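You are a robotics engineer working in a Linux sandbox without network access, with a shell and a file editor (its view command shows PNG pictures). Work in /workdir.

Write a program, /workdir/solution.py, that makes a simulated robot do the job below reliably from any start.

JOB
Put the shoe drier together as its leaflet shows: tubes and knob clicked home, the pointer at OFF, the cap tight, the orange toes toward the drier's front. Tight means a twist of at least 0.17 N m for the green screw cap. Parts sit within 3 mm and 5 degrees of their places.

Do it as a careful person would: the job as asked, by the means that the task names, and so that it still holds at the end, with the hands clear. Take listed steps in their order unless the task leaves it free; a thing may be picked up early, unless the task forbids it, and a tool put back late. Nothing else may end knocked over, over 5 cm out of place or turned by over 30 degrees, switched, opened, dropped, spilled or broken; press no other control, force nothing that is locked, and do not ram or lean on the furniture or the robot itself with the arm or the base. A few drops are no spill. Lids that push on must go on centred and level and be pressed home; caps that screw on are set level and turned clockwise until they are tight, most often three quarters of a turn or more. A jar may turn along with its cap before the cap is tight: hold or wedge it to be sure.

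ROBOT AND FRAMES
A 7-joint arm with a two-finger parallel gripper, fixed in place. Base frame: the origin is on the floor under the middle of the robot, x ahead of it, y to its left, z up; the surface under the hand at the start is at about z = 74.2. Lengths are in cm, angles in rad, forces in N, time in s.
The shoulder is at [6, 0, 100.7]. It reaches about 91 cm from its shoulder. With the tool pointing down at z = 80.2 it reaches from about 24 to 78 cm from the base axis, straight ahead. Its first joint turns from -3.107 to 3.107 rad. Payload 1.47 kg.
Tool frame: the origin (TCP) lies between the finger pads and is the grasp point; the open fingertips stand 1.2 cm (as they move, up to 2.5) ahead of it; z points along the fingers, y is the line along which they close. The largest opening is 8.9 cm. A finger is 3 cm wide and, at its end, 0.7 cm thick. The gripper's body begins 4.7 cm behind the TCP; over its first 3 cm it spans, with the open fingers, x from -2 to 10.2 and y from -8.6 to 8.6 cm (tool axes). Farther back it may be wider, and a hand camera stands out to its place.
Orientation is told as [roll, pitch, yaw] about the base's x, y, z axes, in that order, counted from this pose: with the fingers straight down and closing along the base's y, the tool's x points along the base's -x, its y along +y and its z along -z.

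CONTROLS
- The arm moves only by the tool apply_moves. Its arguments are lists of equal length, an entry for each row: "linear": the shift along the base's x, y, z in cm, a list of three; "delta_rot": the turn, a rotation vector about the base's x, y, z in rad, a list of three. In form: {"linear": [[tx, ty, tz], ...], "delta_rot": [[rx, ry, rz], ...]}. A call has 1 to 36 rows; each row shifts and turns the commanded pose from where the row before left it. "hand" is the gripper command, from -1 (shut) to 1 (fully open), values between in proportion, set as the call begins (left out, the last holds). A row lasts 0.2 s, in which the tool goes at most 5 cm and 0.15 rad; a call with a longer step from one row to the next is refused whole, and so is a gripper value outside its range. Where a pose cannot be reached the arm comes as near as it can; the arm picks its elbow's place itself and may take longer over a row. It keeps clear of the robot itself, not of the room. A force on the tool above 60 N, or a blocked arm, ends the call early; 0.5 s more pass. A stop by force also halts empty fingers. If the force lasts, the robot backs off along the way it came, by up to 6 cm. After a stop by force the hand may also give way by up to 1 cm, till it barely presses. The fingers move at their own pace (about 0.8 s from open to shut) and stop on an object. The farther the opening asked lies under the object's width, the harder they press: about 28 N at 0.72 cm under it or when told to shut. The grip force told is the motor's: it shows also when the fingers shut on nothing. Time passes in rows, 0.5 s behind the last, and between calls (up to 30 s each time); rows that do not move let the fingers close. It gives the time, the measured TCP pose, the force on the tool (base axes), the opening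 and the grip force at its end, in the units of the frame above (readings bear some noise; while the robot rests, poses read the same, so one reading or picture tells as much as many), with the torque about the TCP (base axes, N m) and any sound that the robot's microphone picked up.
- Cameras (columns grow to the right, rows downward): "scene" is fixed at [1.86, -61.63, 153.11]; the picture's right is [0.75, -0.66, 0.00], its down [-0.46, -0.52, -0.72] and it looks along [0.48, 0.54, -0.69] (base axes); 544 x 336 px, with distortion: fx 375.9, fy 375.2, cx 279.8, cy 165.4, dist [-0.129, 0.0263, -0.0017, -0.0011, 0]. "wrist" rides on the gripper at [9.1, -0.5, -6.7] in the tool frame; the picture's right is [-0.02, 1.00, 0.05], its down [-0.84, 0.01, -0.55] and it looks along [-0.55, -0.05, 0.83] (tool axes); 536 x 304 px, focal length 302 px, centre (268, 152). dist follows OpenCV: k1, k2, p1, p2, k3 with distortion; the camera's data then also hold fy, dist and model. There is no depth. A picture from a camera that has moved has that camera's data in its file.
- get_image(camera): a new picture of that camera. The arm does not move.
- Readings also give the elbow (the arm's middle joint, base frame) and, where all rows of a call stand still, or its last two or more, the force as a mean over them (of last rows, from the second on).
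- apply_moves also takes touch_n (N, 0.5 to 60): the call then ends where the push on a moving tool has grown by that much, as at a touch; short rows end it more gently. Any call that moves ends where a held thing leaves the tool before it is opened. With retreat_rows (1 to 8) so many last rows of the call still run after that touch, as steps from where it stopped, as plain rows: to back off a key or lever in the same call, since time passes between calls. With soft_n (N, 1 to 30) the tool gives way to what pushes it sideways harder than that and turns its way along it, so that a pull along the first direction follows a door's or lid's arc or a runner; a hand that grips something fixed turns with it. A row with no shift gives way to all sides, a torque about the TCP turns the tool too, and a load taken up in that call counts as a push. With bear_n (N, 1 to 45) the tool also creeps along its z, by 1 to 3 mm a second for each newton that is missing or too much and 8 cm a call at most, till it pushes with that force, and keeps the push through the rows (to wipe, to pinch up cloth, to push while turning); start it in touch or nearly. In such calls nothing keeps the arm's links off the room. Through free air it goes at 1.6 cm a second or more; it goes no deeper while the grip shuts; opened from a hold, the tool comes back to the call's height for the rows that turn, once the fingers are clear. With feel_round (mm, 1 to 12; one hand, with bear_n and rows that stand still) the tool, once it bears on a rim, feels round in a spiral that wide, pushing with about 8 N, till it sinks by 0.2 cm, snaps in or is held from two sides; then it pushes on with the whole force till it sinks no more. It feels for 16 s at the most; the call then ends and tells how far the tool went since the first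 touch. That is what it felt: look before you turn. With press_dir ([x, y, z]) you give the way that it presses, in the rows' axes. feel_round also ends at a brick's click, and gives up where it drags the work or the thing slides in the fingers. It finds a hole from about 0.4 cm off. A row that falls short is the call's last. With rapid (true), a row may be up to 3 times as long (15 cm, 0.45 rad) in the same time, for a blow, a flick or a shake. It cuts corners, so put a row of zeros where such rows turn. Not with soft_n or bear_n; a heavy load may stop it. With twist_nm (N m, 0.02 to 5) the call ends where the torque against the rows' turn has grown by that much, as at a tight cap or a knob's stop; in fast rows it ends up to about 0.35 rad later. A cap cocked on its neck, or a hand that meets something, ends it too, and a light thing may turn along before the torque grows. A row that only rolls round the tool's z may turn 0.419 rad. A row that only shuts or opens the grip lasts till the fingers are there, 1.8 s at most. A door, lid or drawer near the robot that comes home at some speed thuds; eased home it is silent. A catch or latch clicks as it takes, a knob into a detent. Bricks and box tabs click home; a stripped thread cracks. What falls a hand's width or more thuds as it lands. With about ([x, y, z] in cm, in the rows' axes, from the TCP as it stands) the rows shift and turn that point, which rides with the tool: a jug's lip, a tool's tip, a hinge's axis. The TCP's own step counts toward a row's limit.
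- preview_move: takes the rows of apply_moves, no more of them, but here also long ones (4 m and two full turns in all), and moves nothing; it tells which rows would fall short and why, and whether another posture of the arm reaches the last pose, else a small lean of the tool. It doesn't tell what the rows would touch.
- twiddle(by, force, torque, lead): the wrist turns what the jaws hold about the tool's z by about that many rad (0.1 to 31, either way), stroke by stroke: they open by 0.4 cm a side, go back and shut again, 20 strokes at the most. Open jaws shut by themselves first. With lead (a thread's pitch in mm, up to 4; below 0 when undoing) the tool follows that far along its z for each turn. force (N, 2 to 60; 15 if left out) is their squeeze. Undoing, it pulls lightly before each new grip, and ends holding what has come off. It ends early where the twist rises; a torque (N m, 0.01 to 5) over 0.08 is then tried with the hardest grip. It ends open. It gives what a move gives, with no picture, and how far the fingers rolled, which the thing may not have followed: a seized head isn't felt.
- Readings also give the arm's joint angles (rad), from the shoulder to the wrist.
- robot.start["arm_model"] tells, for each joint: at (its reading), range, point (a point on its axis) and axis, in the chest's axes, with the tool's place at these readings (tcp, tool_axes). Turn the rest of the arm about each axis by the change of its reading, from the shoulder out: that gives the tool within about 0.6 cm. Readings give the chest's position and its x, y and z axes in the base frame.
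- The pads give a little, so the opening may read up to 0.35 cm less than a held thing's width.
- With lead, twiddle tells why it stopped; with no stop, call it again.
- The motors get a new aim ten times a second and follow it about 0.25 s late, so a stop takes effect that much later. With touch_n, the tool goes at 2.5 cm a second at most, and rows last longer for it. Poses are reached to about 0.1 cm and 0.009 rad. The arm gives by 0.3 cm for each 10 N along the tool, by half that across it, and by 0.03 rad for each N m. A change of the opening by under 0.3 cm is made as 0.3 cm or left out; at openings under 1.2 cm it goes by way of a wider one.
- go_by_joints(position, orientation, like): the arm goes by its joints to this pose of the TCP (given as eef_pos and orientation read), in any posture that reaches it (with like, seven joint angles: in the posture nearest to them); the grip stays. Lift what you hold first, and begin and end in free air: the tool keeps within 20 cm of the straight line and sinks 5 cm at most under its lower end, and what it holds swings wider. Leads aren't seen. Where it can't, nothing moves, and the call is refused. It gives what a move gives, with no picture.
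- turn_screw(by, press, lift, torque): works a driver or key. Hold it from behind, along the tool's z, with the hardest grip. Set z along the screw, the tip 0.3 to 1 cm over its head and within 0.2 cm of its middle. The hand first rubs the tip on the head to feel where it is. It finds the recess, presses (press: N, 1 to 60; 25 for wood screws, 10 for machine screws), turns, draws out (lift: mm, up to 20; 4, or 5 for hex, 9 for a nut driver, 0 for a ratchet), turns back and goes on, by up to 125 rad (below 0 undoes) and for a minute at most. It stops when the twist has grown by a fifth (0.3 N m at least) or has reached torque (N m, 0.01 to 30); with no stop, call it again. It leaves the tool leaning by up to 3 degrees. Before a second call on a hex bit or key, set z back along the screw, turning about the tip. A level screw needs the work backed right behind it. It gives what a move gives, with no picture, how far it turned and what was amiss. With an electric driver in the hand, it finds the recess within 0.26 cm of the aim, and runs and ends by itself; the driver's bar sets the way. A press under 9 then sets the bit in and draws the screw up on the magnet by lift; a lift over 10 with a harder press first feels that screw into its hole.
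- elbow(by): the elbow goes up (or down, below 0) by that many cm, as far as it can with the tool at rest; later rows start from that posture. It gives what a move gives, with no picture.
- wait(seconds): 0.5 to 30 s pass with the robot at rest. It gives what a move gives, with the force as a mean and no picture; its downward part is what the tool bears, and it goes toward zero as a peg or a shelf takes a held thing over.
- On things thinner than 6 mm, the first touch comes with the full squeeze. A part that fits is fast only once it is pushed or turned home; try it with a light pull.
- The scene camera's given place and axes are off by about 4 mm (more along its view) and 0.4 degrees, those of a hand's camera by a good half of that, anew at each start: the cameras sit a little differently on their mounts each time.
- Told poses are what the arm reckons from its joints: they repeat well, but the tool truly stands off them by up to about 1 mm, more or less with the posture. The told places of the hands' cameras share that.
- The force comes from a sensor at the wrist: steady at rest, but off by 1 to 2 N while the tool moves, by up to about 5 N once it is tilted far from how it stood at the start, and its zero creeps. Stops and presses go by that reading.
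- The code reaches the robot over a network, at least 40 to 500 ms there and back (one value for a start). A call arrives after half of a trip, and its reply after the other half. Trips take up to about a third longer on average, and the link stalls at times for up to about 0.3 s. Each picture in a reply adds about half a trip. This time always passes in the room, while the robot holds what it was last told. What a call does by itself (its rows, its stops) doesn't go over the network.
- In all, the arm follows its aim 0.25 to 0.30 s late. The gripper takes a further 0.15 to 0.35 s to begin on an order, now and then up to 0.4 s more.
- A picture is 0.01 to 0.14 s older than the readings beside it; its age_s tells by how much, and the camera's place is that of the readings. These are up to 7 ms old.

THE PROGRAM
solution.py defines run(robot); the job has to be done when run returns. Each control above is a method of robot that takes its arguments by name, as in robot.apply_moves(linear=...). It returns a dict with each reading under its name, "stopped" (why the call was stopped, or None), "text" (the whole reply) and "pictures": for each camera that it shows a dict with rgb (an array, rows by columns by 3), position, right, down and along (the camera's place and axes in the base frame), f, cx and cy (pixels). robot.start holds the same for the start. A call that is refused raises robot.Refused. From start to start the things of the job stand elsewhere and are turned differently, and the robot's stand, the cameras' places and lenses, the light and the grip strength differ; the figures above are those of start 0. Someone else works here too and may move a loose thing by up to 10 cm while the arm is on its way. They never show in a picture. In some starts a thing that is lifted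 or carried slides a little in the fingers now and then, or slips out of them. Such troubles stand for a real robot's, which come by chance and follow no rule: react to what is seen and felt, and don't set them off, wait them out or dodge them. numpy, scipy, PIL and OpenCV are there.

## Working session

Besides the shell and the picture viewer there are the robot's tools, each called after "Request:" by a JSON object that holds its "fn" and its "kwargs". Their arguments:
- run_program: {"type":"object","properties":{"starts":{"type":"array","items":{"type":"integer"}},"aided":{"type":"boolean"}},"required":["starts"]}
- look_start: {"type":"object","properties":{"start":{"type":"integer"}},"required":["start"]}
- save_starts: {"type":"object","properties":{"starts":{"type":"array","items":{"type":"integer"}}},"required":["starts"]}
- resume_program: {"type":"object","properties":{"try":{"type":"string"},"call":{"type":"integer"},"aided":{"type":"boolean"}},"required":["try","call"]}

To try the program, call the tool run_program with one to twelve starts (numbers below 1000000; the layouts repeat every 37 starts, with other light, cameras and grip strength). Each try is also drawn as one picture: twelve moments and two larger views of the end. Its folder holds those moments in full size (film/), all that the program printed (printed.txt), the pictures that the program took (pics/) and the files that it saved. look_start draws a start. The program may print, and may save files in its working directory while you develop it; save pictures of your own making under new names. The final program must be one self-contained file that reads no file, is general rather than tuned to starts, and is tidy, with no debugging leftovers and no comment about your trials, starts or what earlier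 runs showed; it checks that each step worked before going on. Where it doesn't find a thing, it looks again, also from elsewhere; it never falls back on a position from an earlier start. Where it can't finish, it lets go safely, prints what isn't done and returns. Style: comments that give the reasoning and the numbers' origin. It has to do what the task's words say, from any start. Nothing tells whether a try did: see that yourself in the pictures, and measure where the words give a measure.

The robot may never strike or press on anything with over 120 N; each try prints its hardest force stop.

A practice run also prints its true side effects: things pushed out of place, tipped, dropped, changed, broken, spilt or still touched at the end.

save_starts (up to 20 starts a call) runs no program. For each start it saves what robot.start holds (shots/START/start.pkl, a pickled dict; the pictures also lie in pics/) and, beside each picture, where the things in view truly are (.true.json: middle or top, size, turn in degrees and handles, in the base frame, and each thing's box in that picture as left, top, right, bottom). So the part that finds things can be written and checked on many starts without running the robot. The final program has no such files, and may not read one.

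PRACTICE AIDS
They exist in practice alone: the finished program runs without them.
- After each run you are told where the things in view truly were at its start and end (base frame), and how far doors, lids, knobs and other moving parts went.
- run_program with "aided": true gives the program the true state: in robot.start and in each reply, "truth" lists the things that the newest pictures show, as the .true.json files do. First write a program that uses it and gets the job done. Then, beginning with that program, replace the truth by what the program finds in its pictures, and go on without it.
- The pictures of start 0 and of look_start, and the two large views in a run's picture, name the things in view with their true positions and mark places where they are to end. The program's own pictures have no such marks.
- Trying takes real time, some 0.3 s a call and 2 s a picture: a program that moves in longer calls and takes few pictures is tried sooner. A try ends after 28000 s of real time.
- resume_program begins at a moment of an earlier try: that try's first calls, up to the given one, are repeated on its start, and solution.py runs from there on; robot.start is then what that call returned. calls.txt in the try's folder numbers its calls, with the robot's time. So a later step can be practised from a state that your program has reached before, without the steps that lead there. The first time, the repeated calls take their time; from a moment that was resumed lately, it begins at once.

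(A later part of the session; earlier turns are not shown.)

Request:
{"fn": "run_program", "kwargs": {"starts": [145,146,147,148,149,150,151,152,153,154,155,156]}}

```text
start 145: the program ran to its end; ended at 712 s after 424 calls; force stops 0; side effects: none; picture: runs/028_start145/film.png
truly, at the start (base frame, cm): shoe drier base middle [42.1, 43.6, 76.8], turned -59.0 degrees; orange shoe nozzle middle [29.3, 36.0, 77.4], turned -105.0 degrees; blue glove nozzle middle [58.2, 45.7, 77.2], turned -148.0 degrees; orange shoe nozzle middle [36.6, 30.8, 77.4], turned 120.0 degrees; blue glove nozzle middle [69.1, 15.3, 77.2], turned -78.0 degrees; air filter middle [47.1, 22.0, 77.1], turned 132.0 degrees; cedar scent block middle [9.8, 40.8, 75.1], turned 176.0 degrees; long air tube middle [66.3, 26.2, 80.9], turned 131.0 degrees; short air tube middle [27.6, 63.1, 78.5], turned 138.0 degrees; long air tube middle [59.9, 33.5, 80.9], turned 132.0 degrees; short air tube middle [20.4, 69.6, 78.5], turned 139.0 degrees; green screw cap middle [18.3, 50.6, 76.6], turned -138.0 degrees; black timer knob middle [52.1, 15.6, 76.1], turned 89.0 degrees; laundry detergent middle [73.2, -6.4, 87.6], turned 147.0 degrees; packing insert middle [56.5, 23.9, 74.3], turned -48.0 degrees; card box left lid wing middle [85.2, 3.4, 73.5], turned to 0.0 degrees (shut 90.0, open 0.0)
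truly, at the end (base frame, cm): shoe drier base middle [42.1, 43.5, 76.8], turned -59.0 degrees; orange shoe nozzle middle [41.6, 49.6, 93.0], turned -59.0 degrees; blue glove nozzle middle [44.2, 34.4, 87.9], turned 121.0 degrees; orange shoe nozzle middle [47.2, 40.3, 93.0], turned -58.0 degrees; blue glove nozzle middle [35.0, 49.6, 87.9], turned -59.0 degrees; air filter middle [45.4, 45.6, 78.2], turned 122.0 degrees; long air tube middle [42.6, 50.2, 83.6], turned -59.0 degrees; short air tube middle [35.0, 49.6, 81.2], turned 121.0 degrees; long air tube middle [48.2, 40.9, 83.6], turned 121.0 degrees; short air tube middle [44.2, 34.4, 81.2], turned 121.0 degrees; green screw cap middle [38.0, 44.3, 80.5], turned -51.0 degrees; black timer knob middle [40.9, 39.5, 80.0], turned -58.0 degrees
truly, parts that move: card box left lid wing turns from 90 (shut) to 0 (open) degrees: 0 at the start, 0 to 0 on the way, 0 at the end; card box left back ear turns from 90 (shut) to 0 (open) degrees: 0 at the start, 0 to 0 on the way, 0 at the end; card box lid flap turns from 90 (shut) to 0 (open) degrees: 0 at the start, 0 to 0 on the way, 0 at the end
The shoe drier is put together.

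start 146: the program ran to its end; ended at 763 s after 435 calls; force stops 0; side effects: none; picture: runs/028_start146/film.png
truly, at the start (base frame, cm): shoe drier base middle [56.4, 4.3, 77.4], turned 51.0 degrees; orange shoe nozzle middle [45.8, 50.1, 78.0], turned -42.0 degrees; blue glove nozzle middle [64.7, 29.5, 77.8], turned 103.0 degrees; orange shoe nozzle middle [76.3, -22.1, 78.0], turned -153.0 degrees; blue glove nozzle middle [31.9, -4.4, 77.8], turned 58.0 degrees; air filter middle [43.5, -18.9, 77.6], turned 95.0 degrees; cedar scent block middle [61.4, 44.5, 75.5], turned 130.0 degrees; long air tube middle [55.0, 26.3, 81.7], turned -74.0 degrees; short air tube middle [52.2, 36.3, 79.1], turned -74.0 degrees; long air tube middle [61.7, -17.3, 81.7], turned 95.0 degrees; short air tube middle [62.6, -27.6, 79.1], turned 95.0 degrees; green screw cap middle [39.0, 20.9, 77.2], turned 148.0 degrees; black timer knob middle [45.2, -31.0, 76.7], turned 43.0 degrees; packing insert middle [44.5, 28.7, 74.7], turned -74.0 degrees; packing insert middle [52.7, -23.3, 74.7], turned -85.0 degrees; shoe drier leaflet middle [84.1, 8.8, 86.9], turned -78.0 degrees
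truly, at the end (base frame, cm): shoe drier base middle [56.3, 4.3, 77.4], turned 51.0 degrees; orange shoe nozzle middle [50.4, 1.6, 94.6], turned 50.0 degrees; blue glove nozzle middle [52.8, -5.0, 89.2], turned 51.0 degrees; orange shoe nozzle middle [57.8, 10.6, 94.6], turned 51.0 degrees; blue glove nozzle middle [64.6, 9.7, 89.2], turned -129.0 degrees; air filter middle [53.1, 6.9, 78.9], turned 51.0 degrees; long air tube middle [49.5, 2.4, 84.6], turned -129.0 degrees; short air tube middle [64.7, 9.8, 82.0], turned -129.0 degrees; long air tube middle [56.7, 11.4, 84.6], turned 51.0 degrees; short air tube middle [52.7, -5.0, 82.0], turned 51.0 degrees; green screw cap middle [57.0, -0.1, 81.3], turned -138.0 degrees; black timer knob middle [60.8, 4.6, 80.8], turned 51.0 degrees
truly, parts that move: card box lid flap turns from 90 (shut) to 0 (open) degrees: 0 at the start, 0 to 0 on the way, 0 at the end; card box left lid wing turns from 90 (shut) to 0 (open) degrees: 0 at the start, 0 to 0 on the way, 0 at the end; card box left back ear turns from 90 (shut) to 0 (open) degrees: 0 at the start, 0 to 0 on the way, 0 at the end; card box lid turns from 90 (shut) to 0 (open) degrees: 0 at the start, 0 to 0 on the way, 0 at the end
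The shoe drier is put together.

start 147: the program ran to its end; ended at 765 s after 445 calls; force stops 0; side effects: none; picture: runs/028_start147/film.png
truly, at the start (base frame, cm): shoe drier base middle [47.5, 3.0, 77.4], turned 38.0 degrees; orange shoe nozzle middle [43.0, 36.4, 79.0], turned -98.0 degrees; blue glove nozzle middle [45.1, 47.1, 77.8], turned -60.0 degrees; orange shoe nozzle middle [30.1, -36.5, 78.1], turned 24.0 degrees; blue glove nozzle middle [70.2, -24.6, 77.8], turned -35.0 degrees; air filter middle [41.7, -19.6, 77.7], turned 94.0 degrees; cedar scent block middle [66.1, 29.2, 75.5], turned 161.0 degrees; long air tube middle [53.6, 34.9, 81.9], turned 82.0 degrees; short air tube middle [60.6, -18.2, 79.2], turned -85.0 degrees; long air tube middle [52.1, 24.2, 81.9], turned -99.0 degrees; short air tube middle [61.4, -28.9, 79.2], turned 94.0 degrees; green screw cap middle [33.3, 24.7, 77.2], turned 30.0 degrees; black timer knob middle [41.0, -31.0, 76.7], turned -26.0 degrees; packing insert middle [51.2, -24.3, 74.6], turned -86.0 degrees
truly, at the end (base frame, cm): shoe drier base middle [47.5, 3.0, 77.4], turned 38.0 degrees; orange shoe nozzle middle [50.4, 9.1, 95.3], turned 38.0 degrees; blue glove nozzle middle [41.7, -5.6, 89.7], turned -142.0 degrees; orange shoe nozzle middle [41.0, 1.7, 95.3], turned 39.0 degrees; blue glove nozzle middle [57.3, 6.5, 89.7], turned 38.0 degrees; air filter middle [44.9, 6.4, 79.0], turned -143.0 degrees; long air tube middle [40.1, 2.7, 85.0], turned 38.0 degrees; short air tube middle [41.7, -5.6, 82.3], turned -142.0 degrees; long air tube middle [49.6, 10.1, 85.0], turned -142.0 degrees; short air tube middle [57.3, 6.5, 82.3], turned -142.0 degrees;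 green screw cap middle [47.2, -1.6, 81.5], turned 142.0 degrees; black timer knob middle [52.1, 2.2, 81.0], turned 37.0 degrees
truly, parts that move: card box left lid wing turns from 90 (shut) to 0 (open) degrees: 0 at the start, 0 to 0 on the way, 0 at the end; card box lid flap turns from 90 (shut) to 0 (open) degrees: 0 at the start, 0 to 0 on the way, 0 at the end; card box lid turns from 90 (shut) to 0 (open) degrees: 0 at the start, 0 to 0 on the way, 0 at the end
The shoe drier is put together.

start 148: the program ran to its end; ended at 675 s after 436 calls; force stops 0; side effects: none; picture: runs/028_start148/film.png
truly, at the start (base frame, cm): shoe drier base middle [54.1, -11.5, 77.6], turned -120.0 degrees; orange shoe nozzle middle [67.6, 23.7, 78.2], turned -74.0 degrees; blue glove nozzle middle [36.2, -1.4, 78.0], turned 69.0 degrees; orange shoe nozzle middle [34.7, -8.2, 78.2], turned 165.0 degrees; blue glove nozzle middle [40.7, -38.6, 78.7], turned 68.0 degrees; air filter middle [36.3, -26.8, 77.8], turned 67.0 degrees; cedar scent block middle [46.6, 38.2, 75.9], turned -48.0 degrees; long air tube middle [55.5, 24.6, 81.5], turned 103.0 degrees; short air tube middle [51.7, -32.9, 79.2], turned 70.0 degrees; long air tube middle [57.7, 15.5, 81.5], turned 101.0 degrees; short air tube middle [48.2, -41.6, 79.2], turned 68.0 degrees; green screw cap middle [40.4, 13.7, 77.4], turned 37.0 degrees; black timer knob middle [32.5, -33.0, 76.9], turned -30.0 degrees; packing insert middle [42.0, -34.1, 75.2], turned -112.0 degrees; packing insert middle [48.2, 18.1, 75.2], turned -77.0 degrees
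truly, at the end (base frame, cm): shoe drier base middle [54.0, -11.4, 77.6], turned -120.0 degrees; orange shoe nozzle middle [53.6, -17.2, 93.1], turned -119.0 degrees; blue glove nozzle middle [47.4, -17.5, 88.2], turned -119.0 degrees; orange shoe nozzle middle [58.8, -8.2, 93.1], turned -120.0 degrees; blue glove nozzle middle [55.9, -2.6, 88.2], turned -120.0 degrees; air filter middle [57.2, -13.3, 79.0], turned 60.0 degrees; long air tube middle [59.8, -8.7, 84.1], turned 60.0 degrees; short air tube middle [47.3, -17.5, 81.8], turned 60.0 degrees; long air tube middle [54.7, -17.8, 84.1], turned 60.0 degrees; short air tube middle [55.8, -2.6, 81.8], turned -120.0 degrees; green screw cap middle [52.7, -7.6, 81.2], turned -78.0 degrees; black timer knob middle [50.1, -12.3, 80.7], turned -120.0 degrees
truly, parts that move: card box left lid wing turns from 90 (shut) to 0 (open) degrees: 0 at the start, 0 to 0 on the way, 0 at the end; card box left back ear turns from 90 (shut) to 0 (open) degrees: 0 at the start, 0 to 0 on the way, 0 at the end; card box lid flap turns from 90 (shut) to 0 (open) degrees: 0 at the start, 0 to 0 on the way, 0 at the end
The shoe drier is put together.

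start 149: the program ran to its end; ended at 807 s after 457 calls; force stops 0; side effects: none; picture: runs/028_start149/film.png
truly, at the start (base frame, cm): shoe drier base middle [60.6, 12.7, 77.1], turned -95.0 degrees; orange shoe nozzle middle [49.1, 47.9, 78.7], turned -81.0 degrees; blue glove nozzle middle [46.2, 10.2, 77.5], turned 118.0 degrees; orange shoe nozzle middle [55.8, -7.9, 78.7], turned -95.0 degrees; blue glove nozzle middle [38.6, 7.2, 77.5], turned 69.0 degrees; air filter middle [47.6, -7.3, 77.4], turned 85.0 degrees; cedar scent block middle [49.5, 57.4, 75.2], turned 156.0 degrees; long air tube middle [61.3, 39.1, 81.6], turned 99.0 degrees; short air tube middle [66.3, -8.8, 78.9], turned -96.0 degrees; long air tube middle [65.5, -19.4, 81.6], turned 85.0 degrees; short air tube middle [59.6, 49.6, 78.9], turned -80.0 degrees; green screw cap middle [43.6, 37.2, 76.9], turned -1.0 degrees; black timer knob middle [48.1, -15.6, 76.4], turned -96.0 degrees; packing insert middle [56.2, -13.3, 74.4], turned -95.0 degrees; card box left lid wing middle [67.0, -41.8, 73.4], turned to 0.0 degrees (shut 90.0, open 0.0); card box lid flap middle [76.9, -31.7, 73.4], turned to 0.0 degrees (shut 90.0, open 0.0)
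truly, at the end (base frame, cm): shoe drier base middle [60.6, 12.7, 77.1], turned -95.0 degrees; orange shoe nozzle middle [64.0, 18.4, 94.8], turned -95.0 degrees; blue glove nozzle middle [56.5, 3.3, 89.3], turned 85.0 degrees; orange shoe nozzle middle [62.9, 6.5, 94.8], turned -96.0 degrees; blue glove nozzle middle [58.3, 22.8, 89.3], turned 85.0 degrees; air filter middle [64.8, 12.3, 78.7], turned 85.0 degrees; long air tube middle [65.3, 18.3, 84.6], turned 85.0 degrees; short air tube middle [58.3, 22.8, 81.9], turned -95.0 degrees; long air tube middle [64.2, 6.4, 84.6], turned 85.0 degrees; short air tube middle [56.5, 3.3, 81.9], turned -95.0 degrees; green screw cap middle [57.5, 16.1, 81.2], turned -178.0 degrees; black timer knob middle [56.9, 10.0, 80.7], turned -95.0 degrees
truly, parts that move: card box left lid wing turns from 90 (shut) to 0 (open) degrees: 0 at the start, 0 to 0 on the way, 0 at the end; card box lid flap turns from 90 (shut) to 0 (open) degrees: 0 at the start, 0 to 0 on the way, 0 at the end; card box left back ear turns from 90 (shut) to 0 (open) degrees: 0 at the start, 0 to 0 on the way, 0 at the end; card box lid turns from 90 (shut) to 0 (open) degrees: 0 at the start, 0 to 0 on the way, 0 at the end
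The shoe drier is put together.

start 150: the program ran to its end; ended at 695 s after 448 calls; force stops 0; side effects: none; picture: runs/028_start150/film.png
truly, at the start (base frame, cm): shoe drier base middle [43.3, 39.4, 78.3], turned -82.0 degrees; orange shoe nozzle middle [13.5, 68.2, 79.0], turned 39.0 degrees; blue glove nozzle middle [32.7, 26.1, 78.7], turned 104.0 degrees; orange shoe nozzle middle [23.6, 31.7, 79.0], turned -26.0 degrees; blue glove nozzle middle [39.6, 0.3, 78.7], turned -70.0 degrees; air filter middle [48.0, 11.8, 78.6], turned 142.0 degrees; cedar scent block middle [7.7, 44.2, 76.7], turned 57.0 degrees; long air tube middle [30.9, 56.2, 82.4], turned -56.0 degrees; short air tube middle [25.6, 64.1, 80.0], turned -56.0 degrees; long air tube middle [65.8, 19.4, 82.4], turned -35.0 degrees; short air tube middle [58.2, 25.2, 80.0], turned -38.0 degrees; green screw cap middle [14.9, 45.2, 78.2], turned 6.0 degrees; black timer knob middle [54.6, 7.2, 77.7], turned -58.0 degrees; packing insert middle [56.7, 15.3, 75.9], turned -38.0 degrees; air freshener can middle [72.9, -5.0, 85.7], turned 156.0 degrees
truly, at the end (base frame, cm): shoe drier base middle [43.2, 39.4, 78.3], turned -82.0 degrees; orange shoe nozzle middle [46.6, 34.5, 94.2], turned -81.0 degrees; blue glove nozzle middle [41.7, 30.3, 89.2], turned 98.0 degrees; orange shoe nozzle middle [45.1, 45.1, 94.2], turned -82.0 degrees; blue glove nozzle middle [39.2, 47.6, 89.2], turned 98.0 degrees; air filter middle [47.0, 39.9, 79.8], turned 98.0 degrees; long air tube middle [46.2, 45.2, 85.0], turned -82.0 degrees; short air tube middle [39.2, 47.6, 82.7], turned -82.0 degrees; long air tube middle [47.8, 34.7, 85.0], turned -82.0 degrees;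 short air tube middle [41.7, 30.3, 82.7], turned 98.0 degrees; green screw cap middle [39.8, 41.7, 82.0], turned -176.0 degrees; black timer knob middle [40.6, 36.2, 81.5], turned -83.0 degrees; packing insert middle [21.0, 55.2, 75.9], turned -56.0 degrees
truly, parts that move: card box left lid wing turns from 90 (shut) to 0 (open) degrees: 0 at the start, 0 to 0 on the way, 0 at the end; card box left back ear turns from 90 (shut) to 0 (open) degrees: 0 at the start, 0 to 0 on the way, 0 at the end; card box lid flap turns from 90 (shut) to 0 (open) degrees: 0 at the start, 0 to 0 on the way, 0 at the end
The shoe drier is put together.

start 151: the program ran to its end; ended at 775 s after 466 calls; force stops 0; side effects: none; picture: runs/028_start151/film.png
truly, at the start (base frame, cm): shoe drier base middle [48.7, -0.8, 76.9], turned -104.0 degrees; orange shoe nozzle middle [50.6, 47.4, 77.6], turned -146.0 degrees; blue glove nozzle middle [49.8, 22.7, 78.2], turned 90.0 degrees; orange shoe nozzle middle [33.6, -1.1, 77.6], turned 162.0 degrees; blue glove nozzle middle [42.3, -34.5, 78.2], turned 67.0 degrees; air filter middle [37.6, -20.9, 77.2], turned 67.0 degrees; cedar scent block middle [30.4, 25.6, 75.0], turned 91.0 degrees; long air tube middle [59.2, 33.3, 81.4], turned 90.0 degrees; short air tube middle [50.8, -38.1, 78.7], turned -113.0 degrees; long air tube middle [59.1, 22.7, 81.4], turned -91.0 degrees; short air tube middle [55.0, -28.3, 78.7], turned 67.0 degrees; green screw cap middle [37.8, 21.8, 76.7], turned -105.0 degrees; black timer knob middle [34.3, -29.6, 76.2], turned -161.0 degrees; packing insert middle [43.9, -29.4, 74.1], turned -113.0 degrees; card box left lid wing middle [54.3, -57.1, 73.2], turned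 to 0.0 degrees (shut 90.0, open 0.0); card box lid flap middle [65.0, -47.9, 73.2], turned to 0.0 degrees (shut 90.0, open 0.0)
truly, at the end (base frame, cm): shoe drier base middle [48.7, -0.8, 76.9], turned -104.0 degrees; orange shoe nozzle middle [53.0, 4.3, 94.7], turned -104.0 degrees; blue glove nozzle middle [43.2, -9.5, 89.1], turned -105.0 degrees; orange shoe nozzle middle [50.1, -7.3, 94.7], turned -104.0 degrees; blue glove nozzle middle [48.0, 9.5, 89.1], turned -104.0 degrees; air filter middle [52.9, -1.8, 78.5], turned 76.0 degrees; long air tube middle [51.4, -7.6, 84.4], turned -104.0 degrees; short air tube middle [48.0, 9.5, 81.7], turned 76.0 degrees; long air tube middle [54.3, 4.0, 84.4], turned -104.0 degrees; short air tube middle [43.2, -9.5, 81.7], turned 76.0 degrees; green screw cap middle [46.2, 3.1, 81.0], turned -35.0 degrees; black timer knob middle [44.6, -2.9, 80.5], turned -104.0 degrees
truly, parts that move: card box left lid wing turns from 90 (shut) to 0 (open) degrees: 0 at the start, 0 to 0 on the way, 0 at the end; card box lid flap turns from 90 (shut) to 0 (open) degrees: 0 at the start, 0 to 0 on the way, 0 at the end; card box lid turns from 90 (shut) to 0 (open) degrees: 0 at the start, 0 to 0 on the way, 0 at the end; card box left back ear turns from 90 (shut) to 0 (open) degrees: 0 at the start, 0 to 0 on the way, 0 at the end
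knob: it is no longer where it was seen
The shoe drier is put together.

start 152: the program ran to its end; ended at 693 s after 429 calls; force stops 0; side effects: none; picture: runs/028_start152/film.png
truly, at the start (base frame, cm): shoe drier base middle [58.3, 0.2, 76.9], turned 83.0 degrees; orange shoe nozzle middle [53.9, 44.6, 77.6], turned -83.0 degrees; blue glove nozzle middle [36.3, 5.1, 77.3], turned -140.0 degrees; orange shoe nozzle middle [74.2, -27.9, 77.6], turned 94.0 degrees; blue glove nozzle middle [32.0, -26.5, 77.3], turned -103.0 degrees; air filter middle [42.3, -21.7, 77.2], turned 82.0 degrees; cedar scent block middle [30.2, 7.8, 75.0], turned -178.0 degrees; long air tube middle [56.4, 34.4, 81.4], turned 101.0 degrees; short air tube middle [58.5, 23.8, 78.7], turned 101.0 degrees; long air tube middle [59.7, -35.0, 81.4], turned 82.0 degrees; short air tube middle [61.2, -24.3, 78.7], turned 82.0 degrees; green screw cap middle [38.9, 21.2, 76.7], turned -137.0 degrees; black timer knob middle [39.8, -31.4, 76.2], turned 170.0 degrees; packing insert middle [47.8, 27.2, 74.1], turned -79.0 degrees
truly, at the end (base frame, cm): shoe drier base middle [58.3, 0.2, 76.9], turned 83.0 degrees; orange shoe nozzle middle [54.7, -5.4, 94.9], turned 83.0 degrees; blue glove nozzle middle [60.3, -10.0, 89.2], turned 83.0 degrees; orange shoe nozzle middle [56.2, 6.5, 94.9], turned 83.0 degrees; blue glove nozzle middle [62.8, 9.6, 89.2], turned 83.0 degrees; air filter middle [54.1, 0.8, 78.5], turned 82.0 degrees; long air tube middle [53.3, -5.2, 84.5], turned 83.0 degrees; short air tube middle [60.3, -10.0, 81.8], turned 83.0 degrees; long air tube middle [54.8, 6.7, 84.5], turned 83.0 degrees; short air tube middle [62.8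, 9.6, 81.8], turned 83.0 degrees; green screw cap middle [61.4, -3.3, 81.0], turned 100.0 degrees; black timer knob middle [62.1, 2.9, 80.5], turned 82.0 degrees; shoe drier leaflet middle [82.8, -0.6, 86.3], turned -92.0 degrees
truly, parts that move: card box lid flap turns from 90 (shut) to 0 (open) degrees: 0 at the start, 0 to 0 on the way, 0 at the end; card box left lid wing turns from 90 (shut) to 0 (open) degrees: 0 at the start, 0 to 0 on the way, 0 at the end; card box left back ear turns from 90 (shut) to 0 (open) degrees: 0 at the start, 0 to 0 on the way, 0 at the end; card box lid turns from 90 (shut) to 0 (open) degrees: 0 at the start, 0 to 0 on the way, 0 at the end
The shoe drier is put together.

start 153: the program ran to its end; ended at 734 s after 472 calls; force stops 0; side effects: none; picture: runs/028_start153/film.png
truly, at the start (base frame, cm): shoe drier base middle [41.4, 45.3, 77.1], turned -36.0 degrees; orange shoe nozzle middle [5.8, 68.7, 77.7], turned 33.0 degrees; blue glove nozzle middle [34.0, 70.2, 77.5], turned -47.0 degrees; orange shoe nozzle middle [31.9, 35.1, 77.7], turned 117.0 degrees; blue glove nozzle middle [60.5, 40.8, 77.5], turned 154.0 degrees; air filter middle [43.1, 20.3, 77.3], turned 129.0 degrees; cedar scent block middle [22.4, 37.3, 75.4], turned 119.0 degrees; long air tube middle [62.1, 23.5, 81.1], turned 129.0 degrees; short air tube middle [23.4, 67.3, 78.7], turned -39.0 degrees; long air tube middle [56.1, 30.9, 81.1], turned 129.0 degrees; short air tube middle [30.7, 61.3, 78.7], turned -39.0 degrees; green screw cap middle [18.7, 48.3, 76.9], turned 0.0 degrees; black timer knob middle [48.3, 15.3, 76.4], turned -146.0 degrees; packing insert middle [52.3, 21.7, 74.6], turned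 -51.0 degrees
truly, at the end (base frame, cm): shoe drier base middle [41.3, 45.3, 77.1], turned -36.0 degrees; orange shoe nozzle middle [38.5, 50.5, 92.9], turned -35.0 degrees; blue glove nozzle middle [46.7, 37.9, 87.9], turned -35.0 degrees; orange shoe nozzle middle [47.2, 44.3, 92.9], turned -35.0 degrees; blue glove nozzle middle [32.6, 48.0, 87.9], turned -36.0 degrees; air filter middle [43.5, 48.3, 78.5], turned 145.0 degrees; long air tube middle [47.8, 45.2, 83.7], turned 145.0 degrees; short air tube middle [32.6, 48.0, 81.4], turned -36.0 degrees; long air tube middle [39.2, 51.4, 83.7], turned 144.0 degrees; short air tube middle [46.7, 37.9, 81.4], turned 144.0 degrees; green screw cap middle [37.3, 44.4, 80.7], turned 167.0 degrees; black timer knob middle [41.8, 41.2, 80.2], turned -36.0 degrees; packing insert middle [21.5, 57.6, 74.6], turned -39.0 degrees
truly, parts that move: card box left lid wing turns from 90 (shut) to 0 (open) degrees: 0 at the start, 0 to 0 on the way, 0 at the end; card box left back ear turns from 90 (shut) to 0 (open) degrees: 0 at the start, 0 to 0 on the way, 0 at the end; card box lid flap turns from 90 (shut) to 0 (open) degrees: 0 at the start, 0 to 0 on the way, 0 at the end
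The shoe drier is put together.

start 154: the program ran to its end; ended at 873 s after 492 calls; force stops 0; side effects: none; picture: runs/028_start154/film.png
truly, at the start (base frame, cm): shoe drier base middle [50.5, 42.9, 78.3], turned -67.0 degrees; orange shoe nozzle middle [14.8, 71.4, 78.9], turned -41.0 degrees; blue glove nozzle middle [31.5, 38.0, 78.7], turned -7.0 degrees; orange shoe nozzle middle [40.3, 33.5, 78.9], turned -164.0 degrees; blue glove nozzle middle [72.0, 6.4, 78.7], turned 122.0 degrees; air filter middle [31.9, 58.4, 78.5], turned -50.0 degrees; cedar scent block middle [46.5, 65.1, 76.6], turned 122.0 degrees; long air tube middle [13.0, 55.0, 82.2], turned -51.0 degrees; short air tube middle [49.5, 11.0, 79.9], turned -46.0 degrees; long air tube middle [19.1, 47.7, 82.2], turned -50.0 degrees; short air tube middle [56.3, 4.4, 79.9], turned -43.0 degrees; green screw cap middle [63.6, 21.4, 78.1], turned -107.0 degrees; black timer knob middle [27.5, 64.0, 77.6], turned -57.0 degrees; packing insert middle [22.7, 56.9, 75.8], turned 130.0 degrees
truly, at the end (base frame, cm): shoe drier base middle [50.5, 43.0, 78.3], turned -67.0 degrees; orange shoe nozzle middle [55.0, 39.1, 94.0], turned -67.0 degrees; blue glove nozzle middle [51.4, 33.9, 89.1], turned -66.0 degrees; orange shoe nozzle middle [50.8, 48.9, 94.0], turned -66.0 degrees; blue glove nozzle middle [44.5, 49.8, 89.1], turned -67.0 degrees; air filter middle [54.0, 44.5, 79.7], turned -67.0 degrees; long air tube middle [56.1, 39.6, 84.9], turned -67.0 degrees; short air tube middle [51.4, 33.8, 82.6], turned -67.0 degrees; long air tube middle [51.9, 49.3, 84.9], turned -67.0 degrees; short air tube middle [44.5, 49.8, 82.6], turned 113.0 degrees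; green screw cap middle [46.7, 44.3, 81.9], turned 65.0 degrees; black timer knob middle [48.8, 39.2, 81.4], turned -67.0 degrees
truly, parts that move: card box lid flap turns from 90 (shut) to 0 (open) degrees: 0 at the start, 0 to 0 on the way, 0 at the end; card box left lid wing turns from 90 (shut) to 0 (open) degrees: 0 at the start, 0 to 0 on the way, 0 at the end; card box left back ear turns from 90 (shut) to 0 (open) degrees: 0 at the start, 0 to 0 on the way, 0 at the end
The shoe drier is put together.

start 155: the program ran to its end; ended at 764 s after 436 calls; force stops 0; side effects: none; picture: runs/028_start155/film.png
truly, at the start (base frame, cm): shoe drier base middle [52.5, -0.1, 77.6], turned -78.0 degrees; orange shoe nozzle middle [39.1, 16.9, 78.2], turned 112.0 degrees; blue glove nozzle middle [64.9, 11.0, 78.0], turned -71.0 degrees; orange shoe nozzle middle [71.1, -21.2, 78.2], turned 162.0 degrees; blue glove nozzle middle [32.6, 0.7, 78.0], turned -56.0 degrees; air filter middle [36.2, -21.7, 77.8], turned 101.0 degrees; cedar scent block middle [64.0, 19.6, 75.9], turned -158.0 degrees; long air tube middle [49.8, 41.2, 81.6], turned 96.0 degrees; short air tube middle [52.7, -18.5, 79.2], turned 100.0 degrees; long air tube middle [50.8, 31.7, 81.6], turned 97.0 degrees; short air tube middle [54.6, -27.8, 79.2], turned 101.0 degrees; green screw cap middle [31.8, 31.0, 77.4], turned 107.0 degrees; black timer knob middle [37.3, -30.0, 76.9], turned -80.0 degrees; packing insert middle [41.6, 35.5, 75.1], turned -84.0 degrees; air freshener can middle [45.6, 58.0, 84.9], turned -112.0 degrees
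truly, at the end (base frame, cm): shoe drier base middle [52.4, -0.1, 77.6], turned -79.0 degrees; orange shoe nozzle middle [56.1, -4.9, 93.4], turned -77.0 degrees; blue glove nozzle middle [47.9, 7.9, 88.4], turned -79.0 degrees; orange shoe nozzle middle [54.0, 5.7, 93.4], turned -78.0 degrees; blue glove nozzle middle [51.4, -9.3, 88.4], turned -79.0 degrees; air filter middle [56.2, 0.6, 79.0], turned 101.0 degrees; long air tube middle [57.2, -4.6, 84.3], turned 101.0 degrees; short air tube middle [47.9, 7.9, 81.9], turned 101.0 degrees; long air tube middle [55.1, 5.9, 84.3], turned 102.0 degrees; short air tube middle [51.4, -9.3, 81.9], turned 101.0 degrees; green screw cap middle [48.9, 2.0, 81.2], turned -121.0 degrees; black timer knob middle [50.0, -3.4, 80.8], turned -77.0 degrees; shoe drier leaflet middle [79.2, 6.5, 87.4], turned -88.0 degrees
truly, parts that move: card box lid flap turns from 90 (shut) to 0 (open) degrees: 0 at the start, 0 to 0 on the way, 0 at the end; card box lid turns from 90 (shut) to 0 (open) degrees: 0 at the start, 0 to 0 on the way, 0 at the end; card box left lid wing turns from 90 (shut) to 0 (open) degrees: 0 at the start, 0 to 0 on the way, 0 at the end; card box left back ear turns from 90 (shut) to 0 (open) degrees: 0 at the start, 0 to 0 on the way, 0 at the end
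The shoe drier is put together.

start 156: the program ran to its end; ended at 732 s after 457 calls; force stops 0; side effects: none; picture: runs/028_start156/film.png
truly, at the start (base frame, cm): shoe drier base middle [42.4, 47.7, 78.1], turned -25.0 degrees; orange shoe nozzle middle [7.4, 68.0, 78.8], turned 42.0 degrees; blue glove nozzle middle [24.0, 38.0, 78.6], turned -126.0 degrees; orange shoe nozzle middle [35.3, 30.9, 78.8], turned -174.0 degrees; blue glove nozzle middle [62.5, 43.9, 78.6], turned 146.0 degrees; air filter middle [47.6, 19.8, 78.4], turned 134.0 degrees; cedar scent block middle [18.3, 35.7, 76.3], turned -33.0 degrees; long air tube middle [20.1, 70.6, 82.5], turned 141.0 degrees; short air tube middle [61.0, 32.6, 79.9], turned -47.0 degrees; long air tube middle [68.3, 25.1, 82.5], turned -46.0 degrees; short air tube middle [28.2, 64.0, 79.9], turned 142.0 degrees; green screw cap middle [14.9, 48.6, 77.9], turned 149.0 degrees; black timer knob middle [55.1, 14.5, 77.4], turned -4.0 degrees; packing insert middle [18.1, 59.8, 75.4], turned -39.0 degrees
truly, at the end (base frame, cm): shoe drier base middle [42.4, 47.7, 78.1], turned -25.0 degrees; orange shoe nozzle middle [38.2, 52.7, 95.6], turned -25.0 degrees; blue glove nozzle middle [32.3, 48.8, 90.1], turned -24.0 degrees; orange shoe nozzle middle [48.9, 47.9, 95.6], turned -24.0 degrees; blue glove nozzle middle [49.8, 40.8, 90.1], turned 157.0 degrees; air filter middle [44.1, 51.5, 79.7], turned 156.0 degrees; long air tube middle [49.4, 49.1, 85.5], turned 156.0 degrees; short air tube middle [32.3, 48.8, 82.9], turned -25.0 degrees; long air tube middle [38.8, 53.9, 85.5], turned -24.0 degrees; short air tube middle [49.8, 40.8, 82.9], turned 156.0 degrees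; green screw cap middle [38.2, 45.9, 82.2], turned 29.0 degrees; black timer knob middle [43.7, 43.4, 81.6], turned -24.0 degrees; shoe drier leaflet middle [55.3, 70.5, 87.6], turned -44.0 degrees
truly, parts that move: card box lid flap turns from 90 (shut) to 0 (open) degrees: 0 at the start, 0 to 0 on the way, 0 at the end; card box left lid wing turns from 90 (shut) to 0 (open) degrees: 0 at the start, 0 to 0 on the way, 0 at the end; card box left back ear turns from 90 (shut) to 0 (open) degrees: 0 at the start, 0 to 0 on the way, 0 at the end
The shoe drier is put together.
```

```bash
cd /workdir && cat build.sh && wc -l src/* && python3 st.py 028 | tail -40
```

```text
#!/bin/bash
# prog.py keeps the notes (offline tools, dev runs); the final solution.py has them stripped
cd /workdir; cat src/*.py > prog.py; printf '\n\ndef note(*words):\n    pass\n' >> prog.py
if [ "$1" = dev ]; then cat prog.py dev.py > solution.py; else cat src/*.py | grep -vE '^\s*note\(' > solution.py; fi
    12 src/00_head.py
    93 src/10_geometry.py
   195 src/20_shapes.py
   155 src/30_armmodel.py
   296 src/40_views.py
   253 src/50_finding.py
   133 src/60_arm.py
   278 src/70_bench.py
   211 src/80_grasps.py
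    86 src/85_survey.py
   370 src/88_hand.py
   196 src/90_job.py
  2278 total
start145 p1.2 p0.6 tw21:[0.18 0.42 0.72] top0.04 lon:sinks2 cpu72
start146 fil:slid0.6 p0.4 p-0.3 tw18:[0.18 0.43 0.76] top0.02 sho:slid0.5 blu:grip0.55 blu:slid0.3 ora:seat0.62 cpu72 ora:sinks2
start147 fil:sinks6 p-1.0 p-0.5 tw21:[0.14 0.13 0.69] top0.07 sho:sinks2 blu:grip0.48 blu:sinks3 blu:grip0.53 ora:held0.99,-0.22,-0.05 ora:seat0.64 cpu50
start148 fil:sinks3 p0.0 p-0.1 tw21:[0.22 0.34 0.68] top0.03 cap:sinks2 ora:seat0.58 cpu49
start149 fil:sinks2 p0.0 p-0.5 tw36:[0.39 0.41 0.53] top0.06 blu:grip0.47 blu:sinks2 ora:sinks4 cpu62
start150 fil:sinks4 p-1.1 p-1.0 tw22:[0.23 0.27 0.54] top0.07 sho:sinks2 ora:sinks2 cpu49
start151 fil:sinks2 kno:refit0.00/0.1 T! kno:seat0.10 p-0.2 p0.4 tw18:[0.18 0.19 0.48] top-0.01 cap:sinks2 cpu78
start152 fil:sinks2 p-1.1 p-0.9 tw11:[0.14 0.29 0.76] top-0.07 sho:sinks3 lon:slid0.4 lon:slid0.5 blu:grip0.45 blu:slid0.3 cpu51
start153 fil:sinks2 p-0.4 p0.4 tw22:[0.18 0.23 0.7 ] top0.02 sho:sinks2 lon:sinks2 blu:slid0.4 blu:plan c2.2 l30 blu:grip0.77 blu:sinks2 ora:sinks2 cpu139
start154 ced:stage c2.8 l-15 fil:sinks4 p-0.9 p-0.6 tw12:[0.15 0.17 0.52] top-0.03 sho:sinks3 sho:sinks5 lon:slid0.8 lon:sinks2 ora:sinks2 cpu62
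start155 fil:sinks5 p0.9 p1.8 tw20:[0.17 0.16 0.87] top0.05 sho:sinks2 blu:grip0.48 blu:grip0.48 ora:seat0.63 cpu52
start156 fil:sinks3 p-0.1 p1.2 cap:slid-0.5 tw20:[0.16 0.42 0.67] top0.03 sho:sinks2 blu:grip0.52 blu:grip0.60 cpu50 ora:sinks5
```

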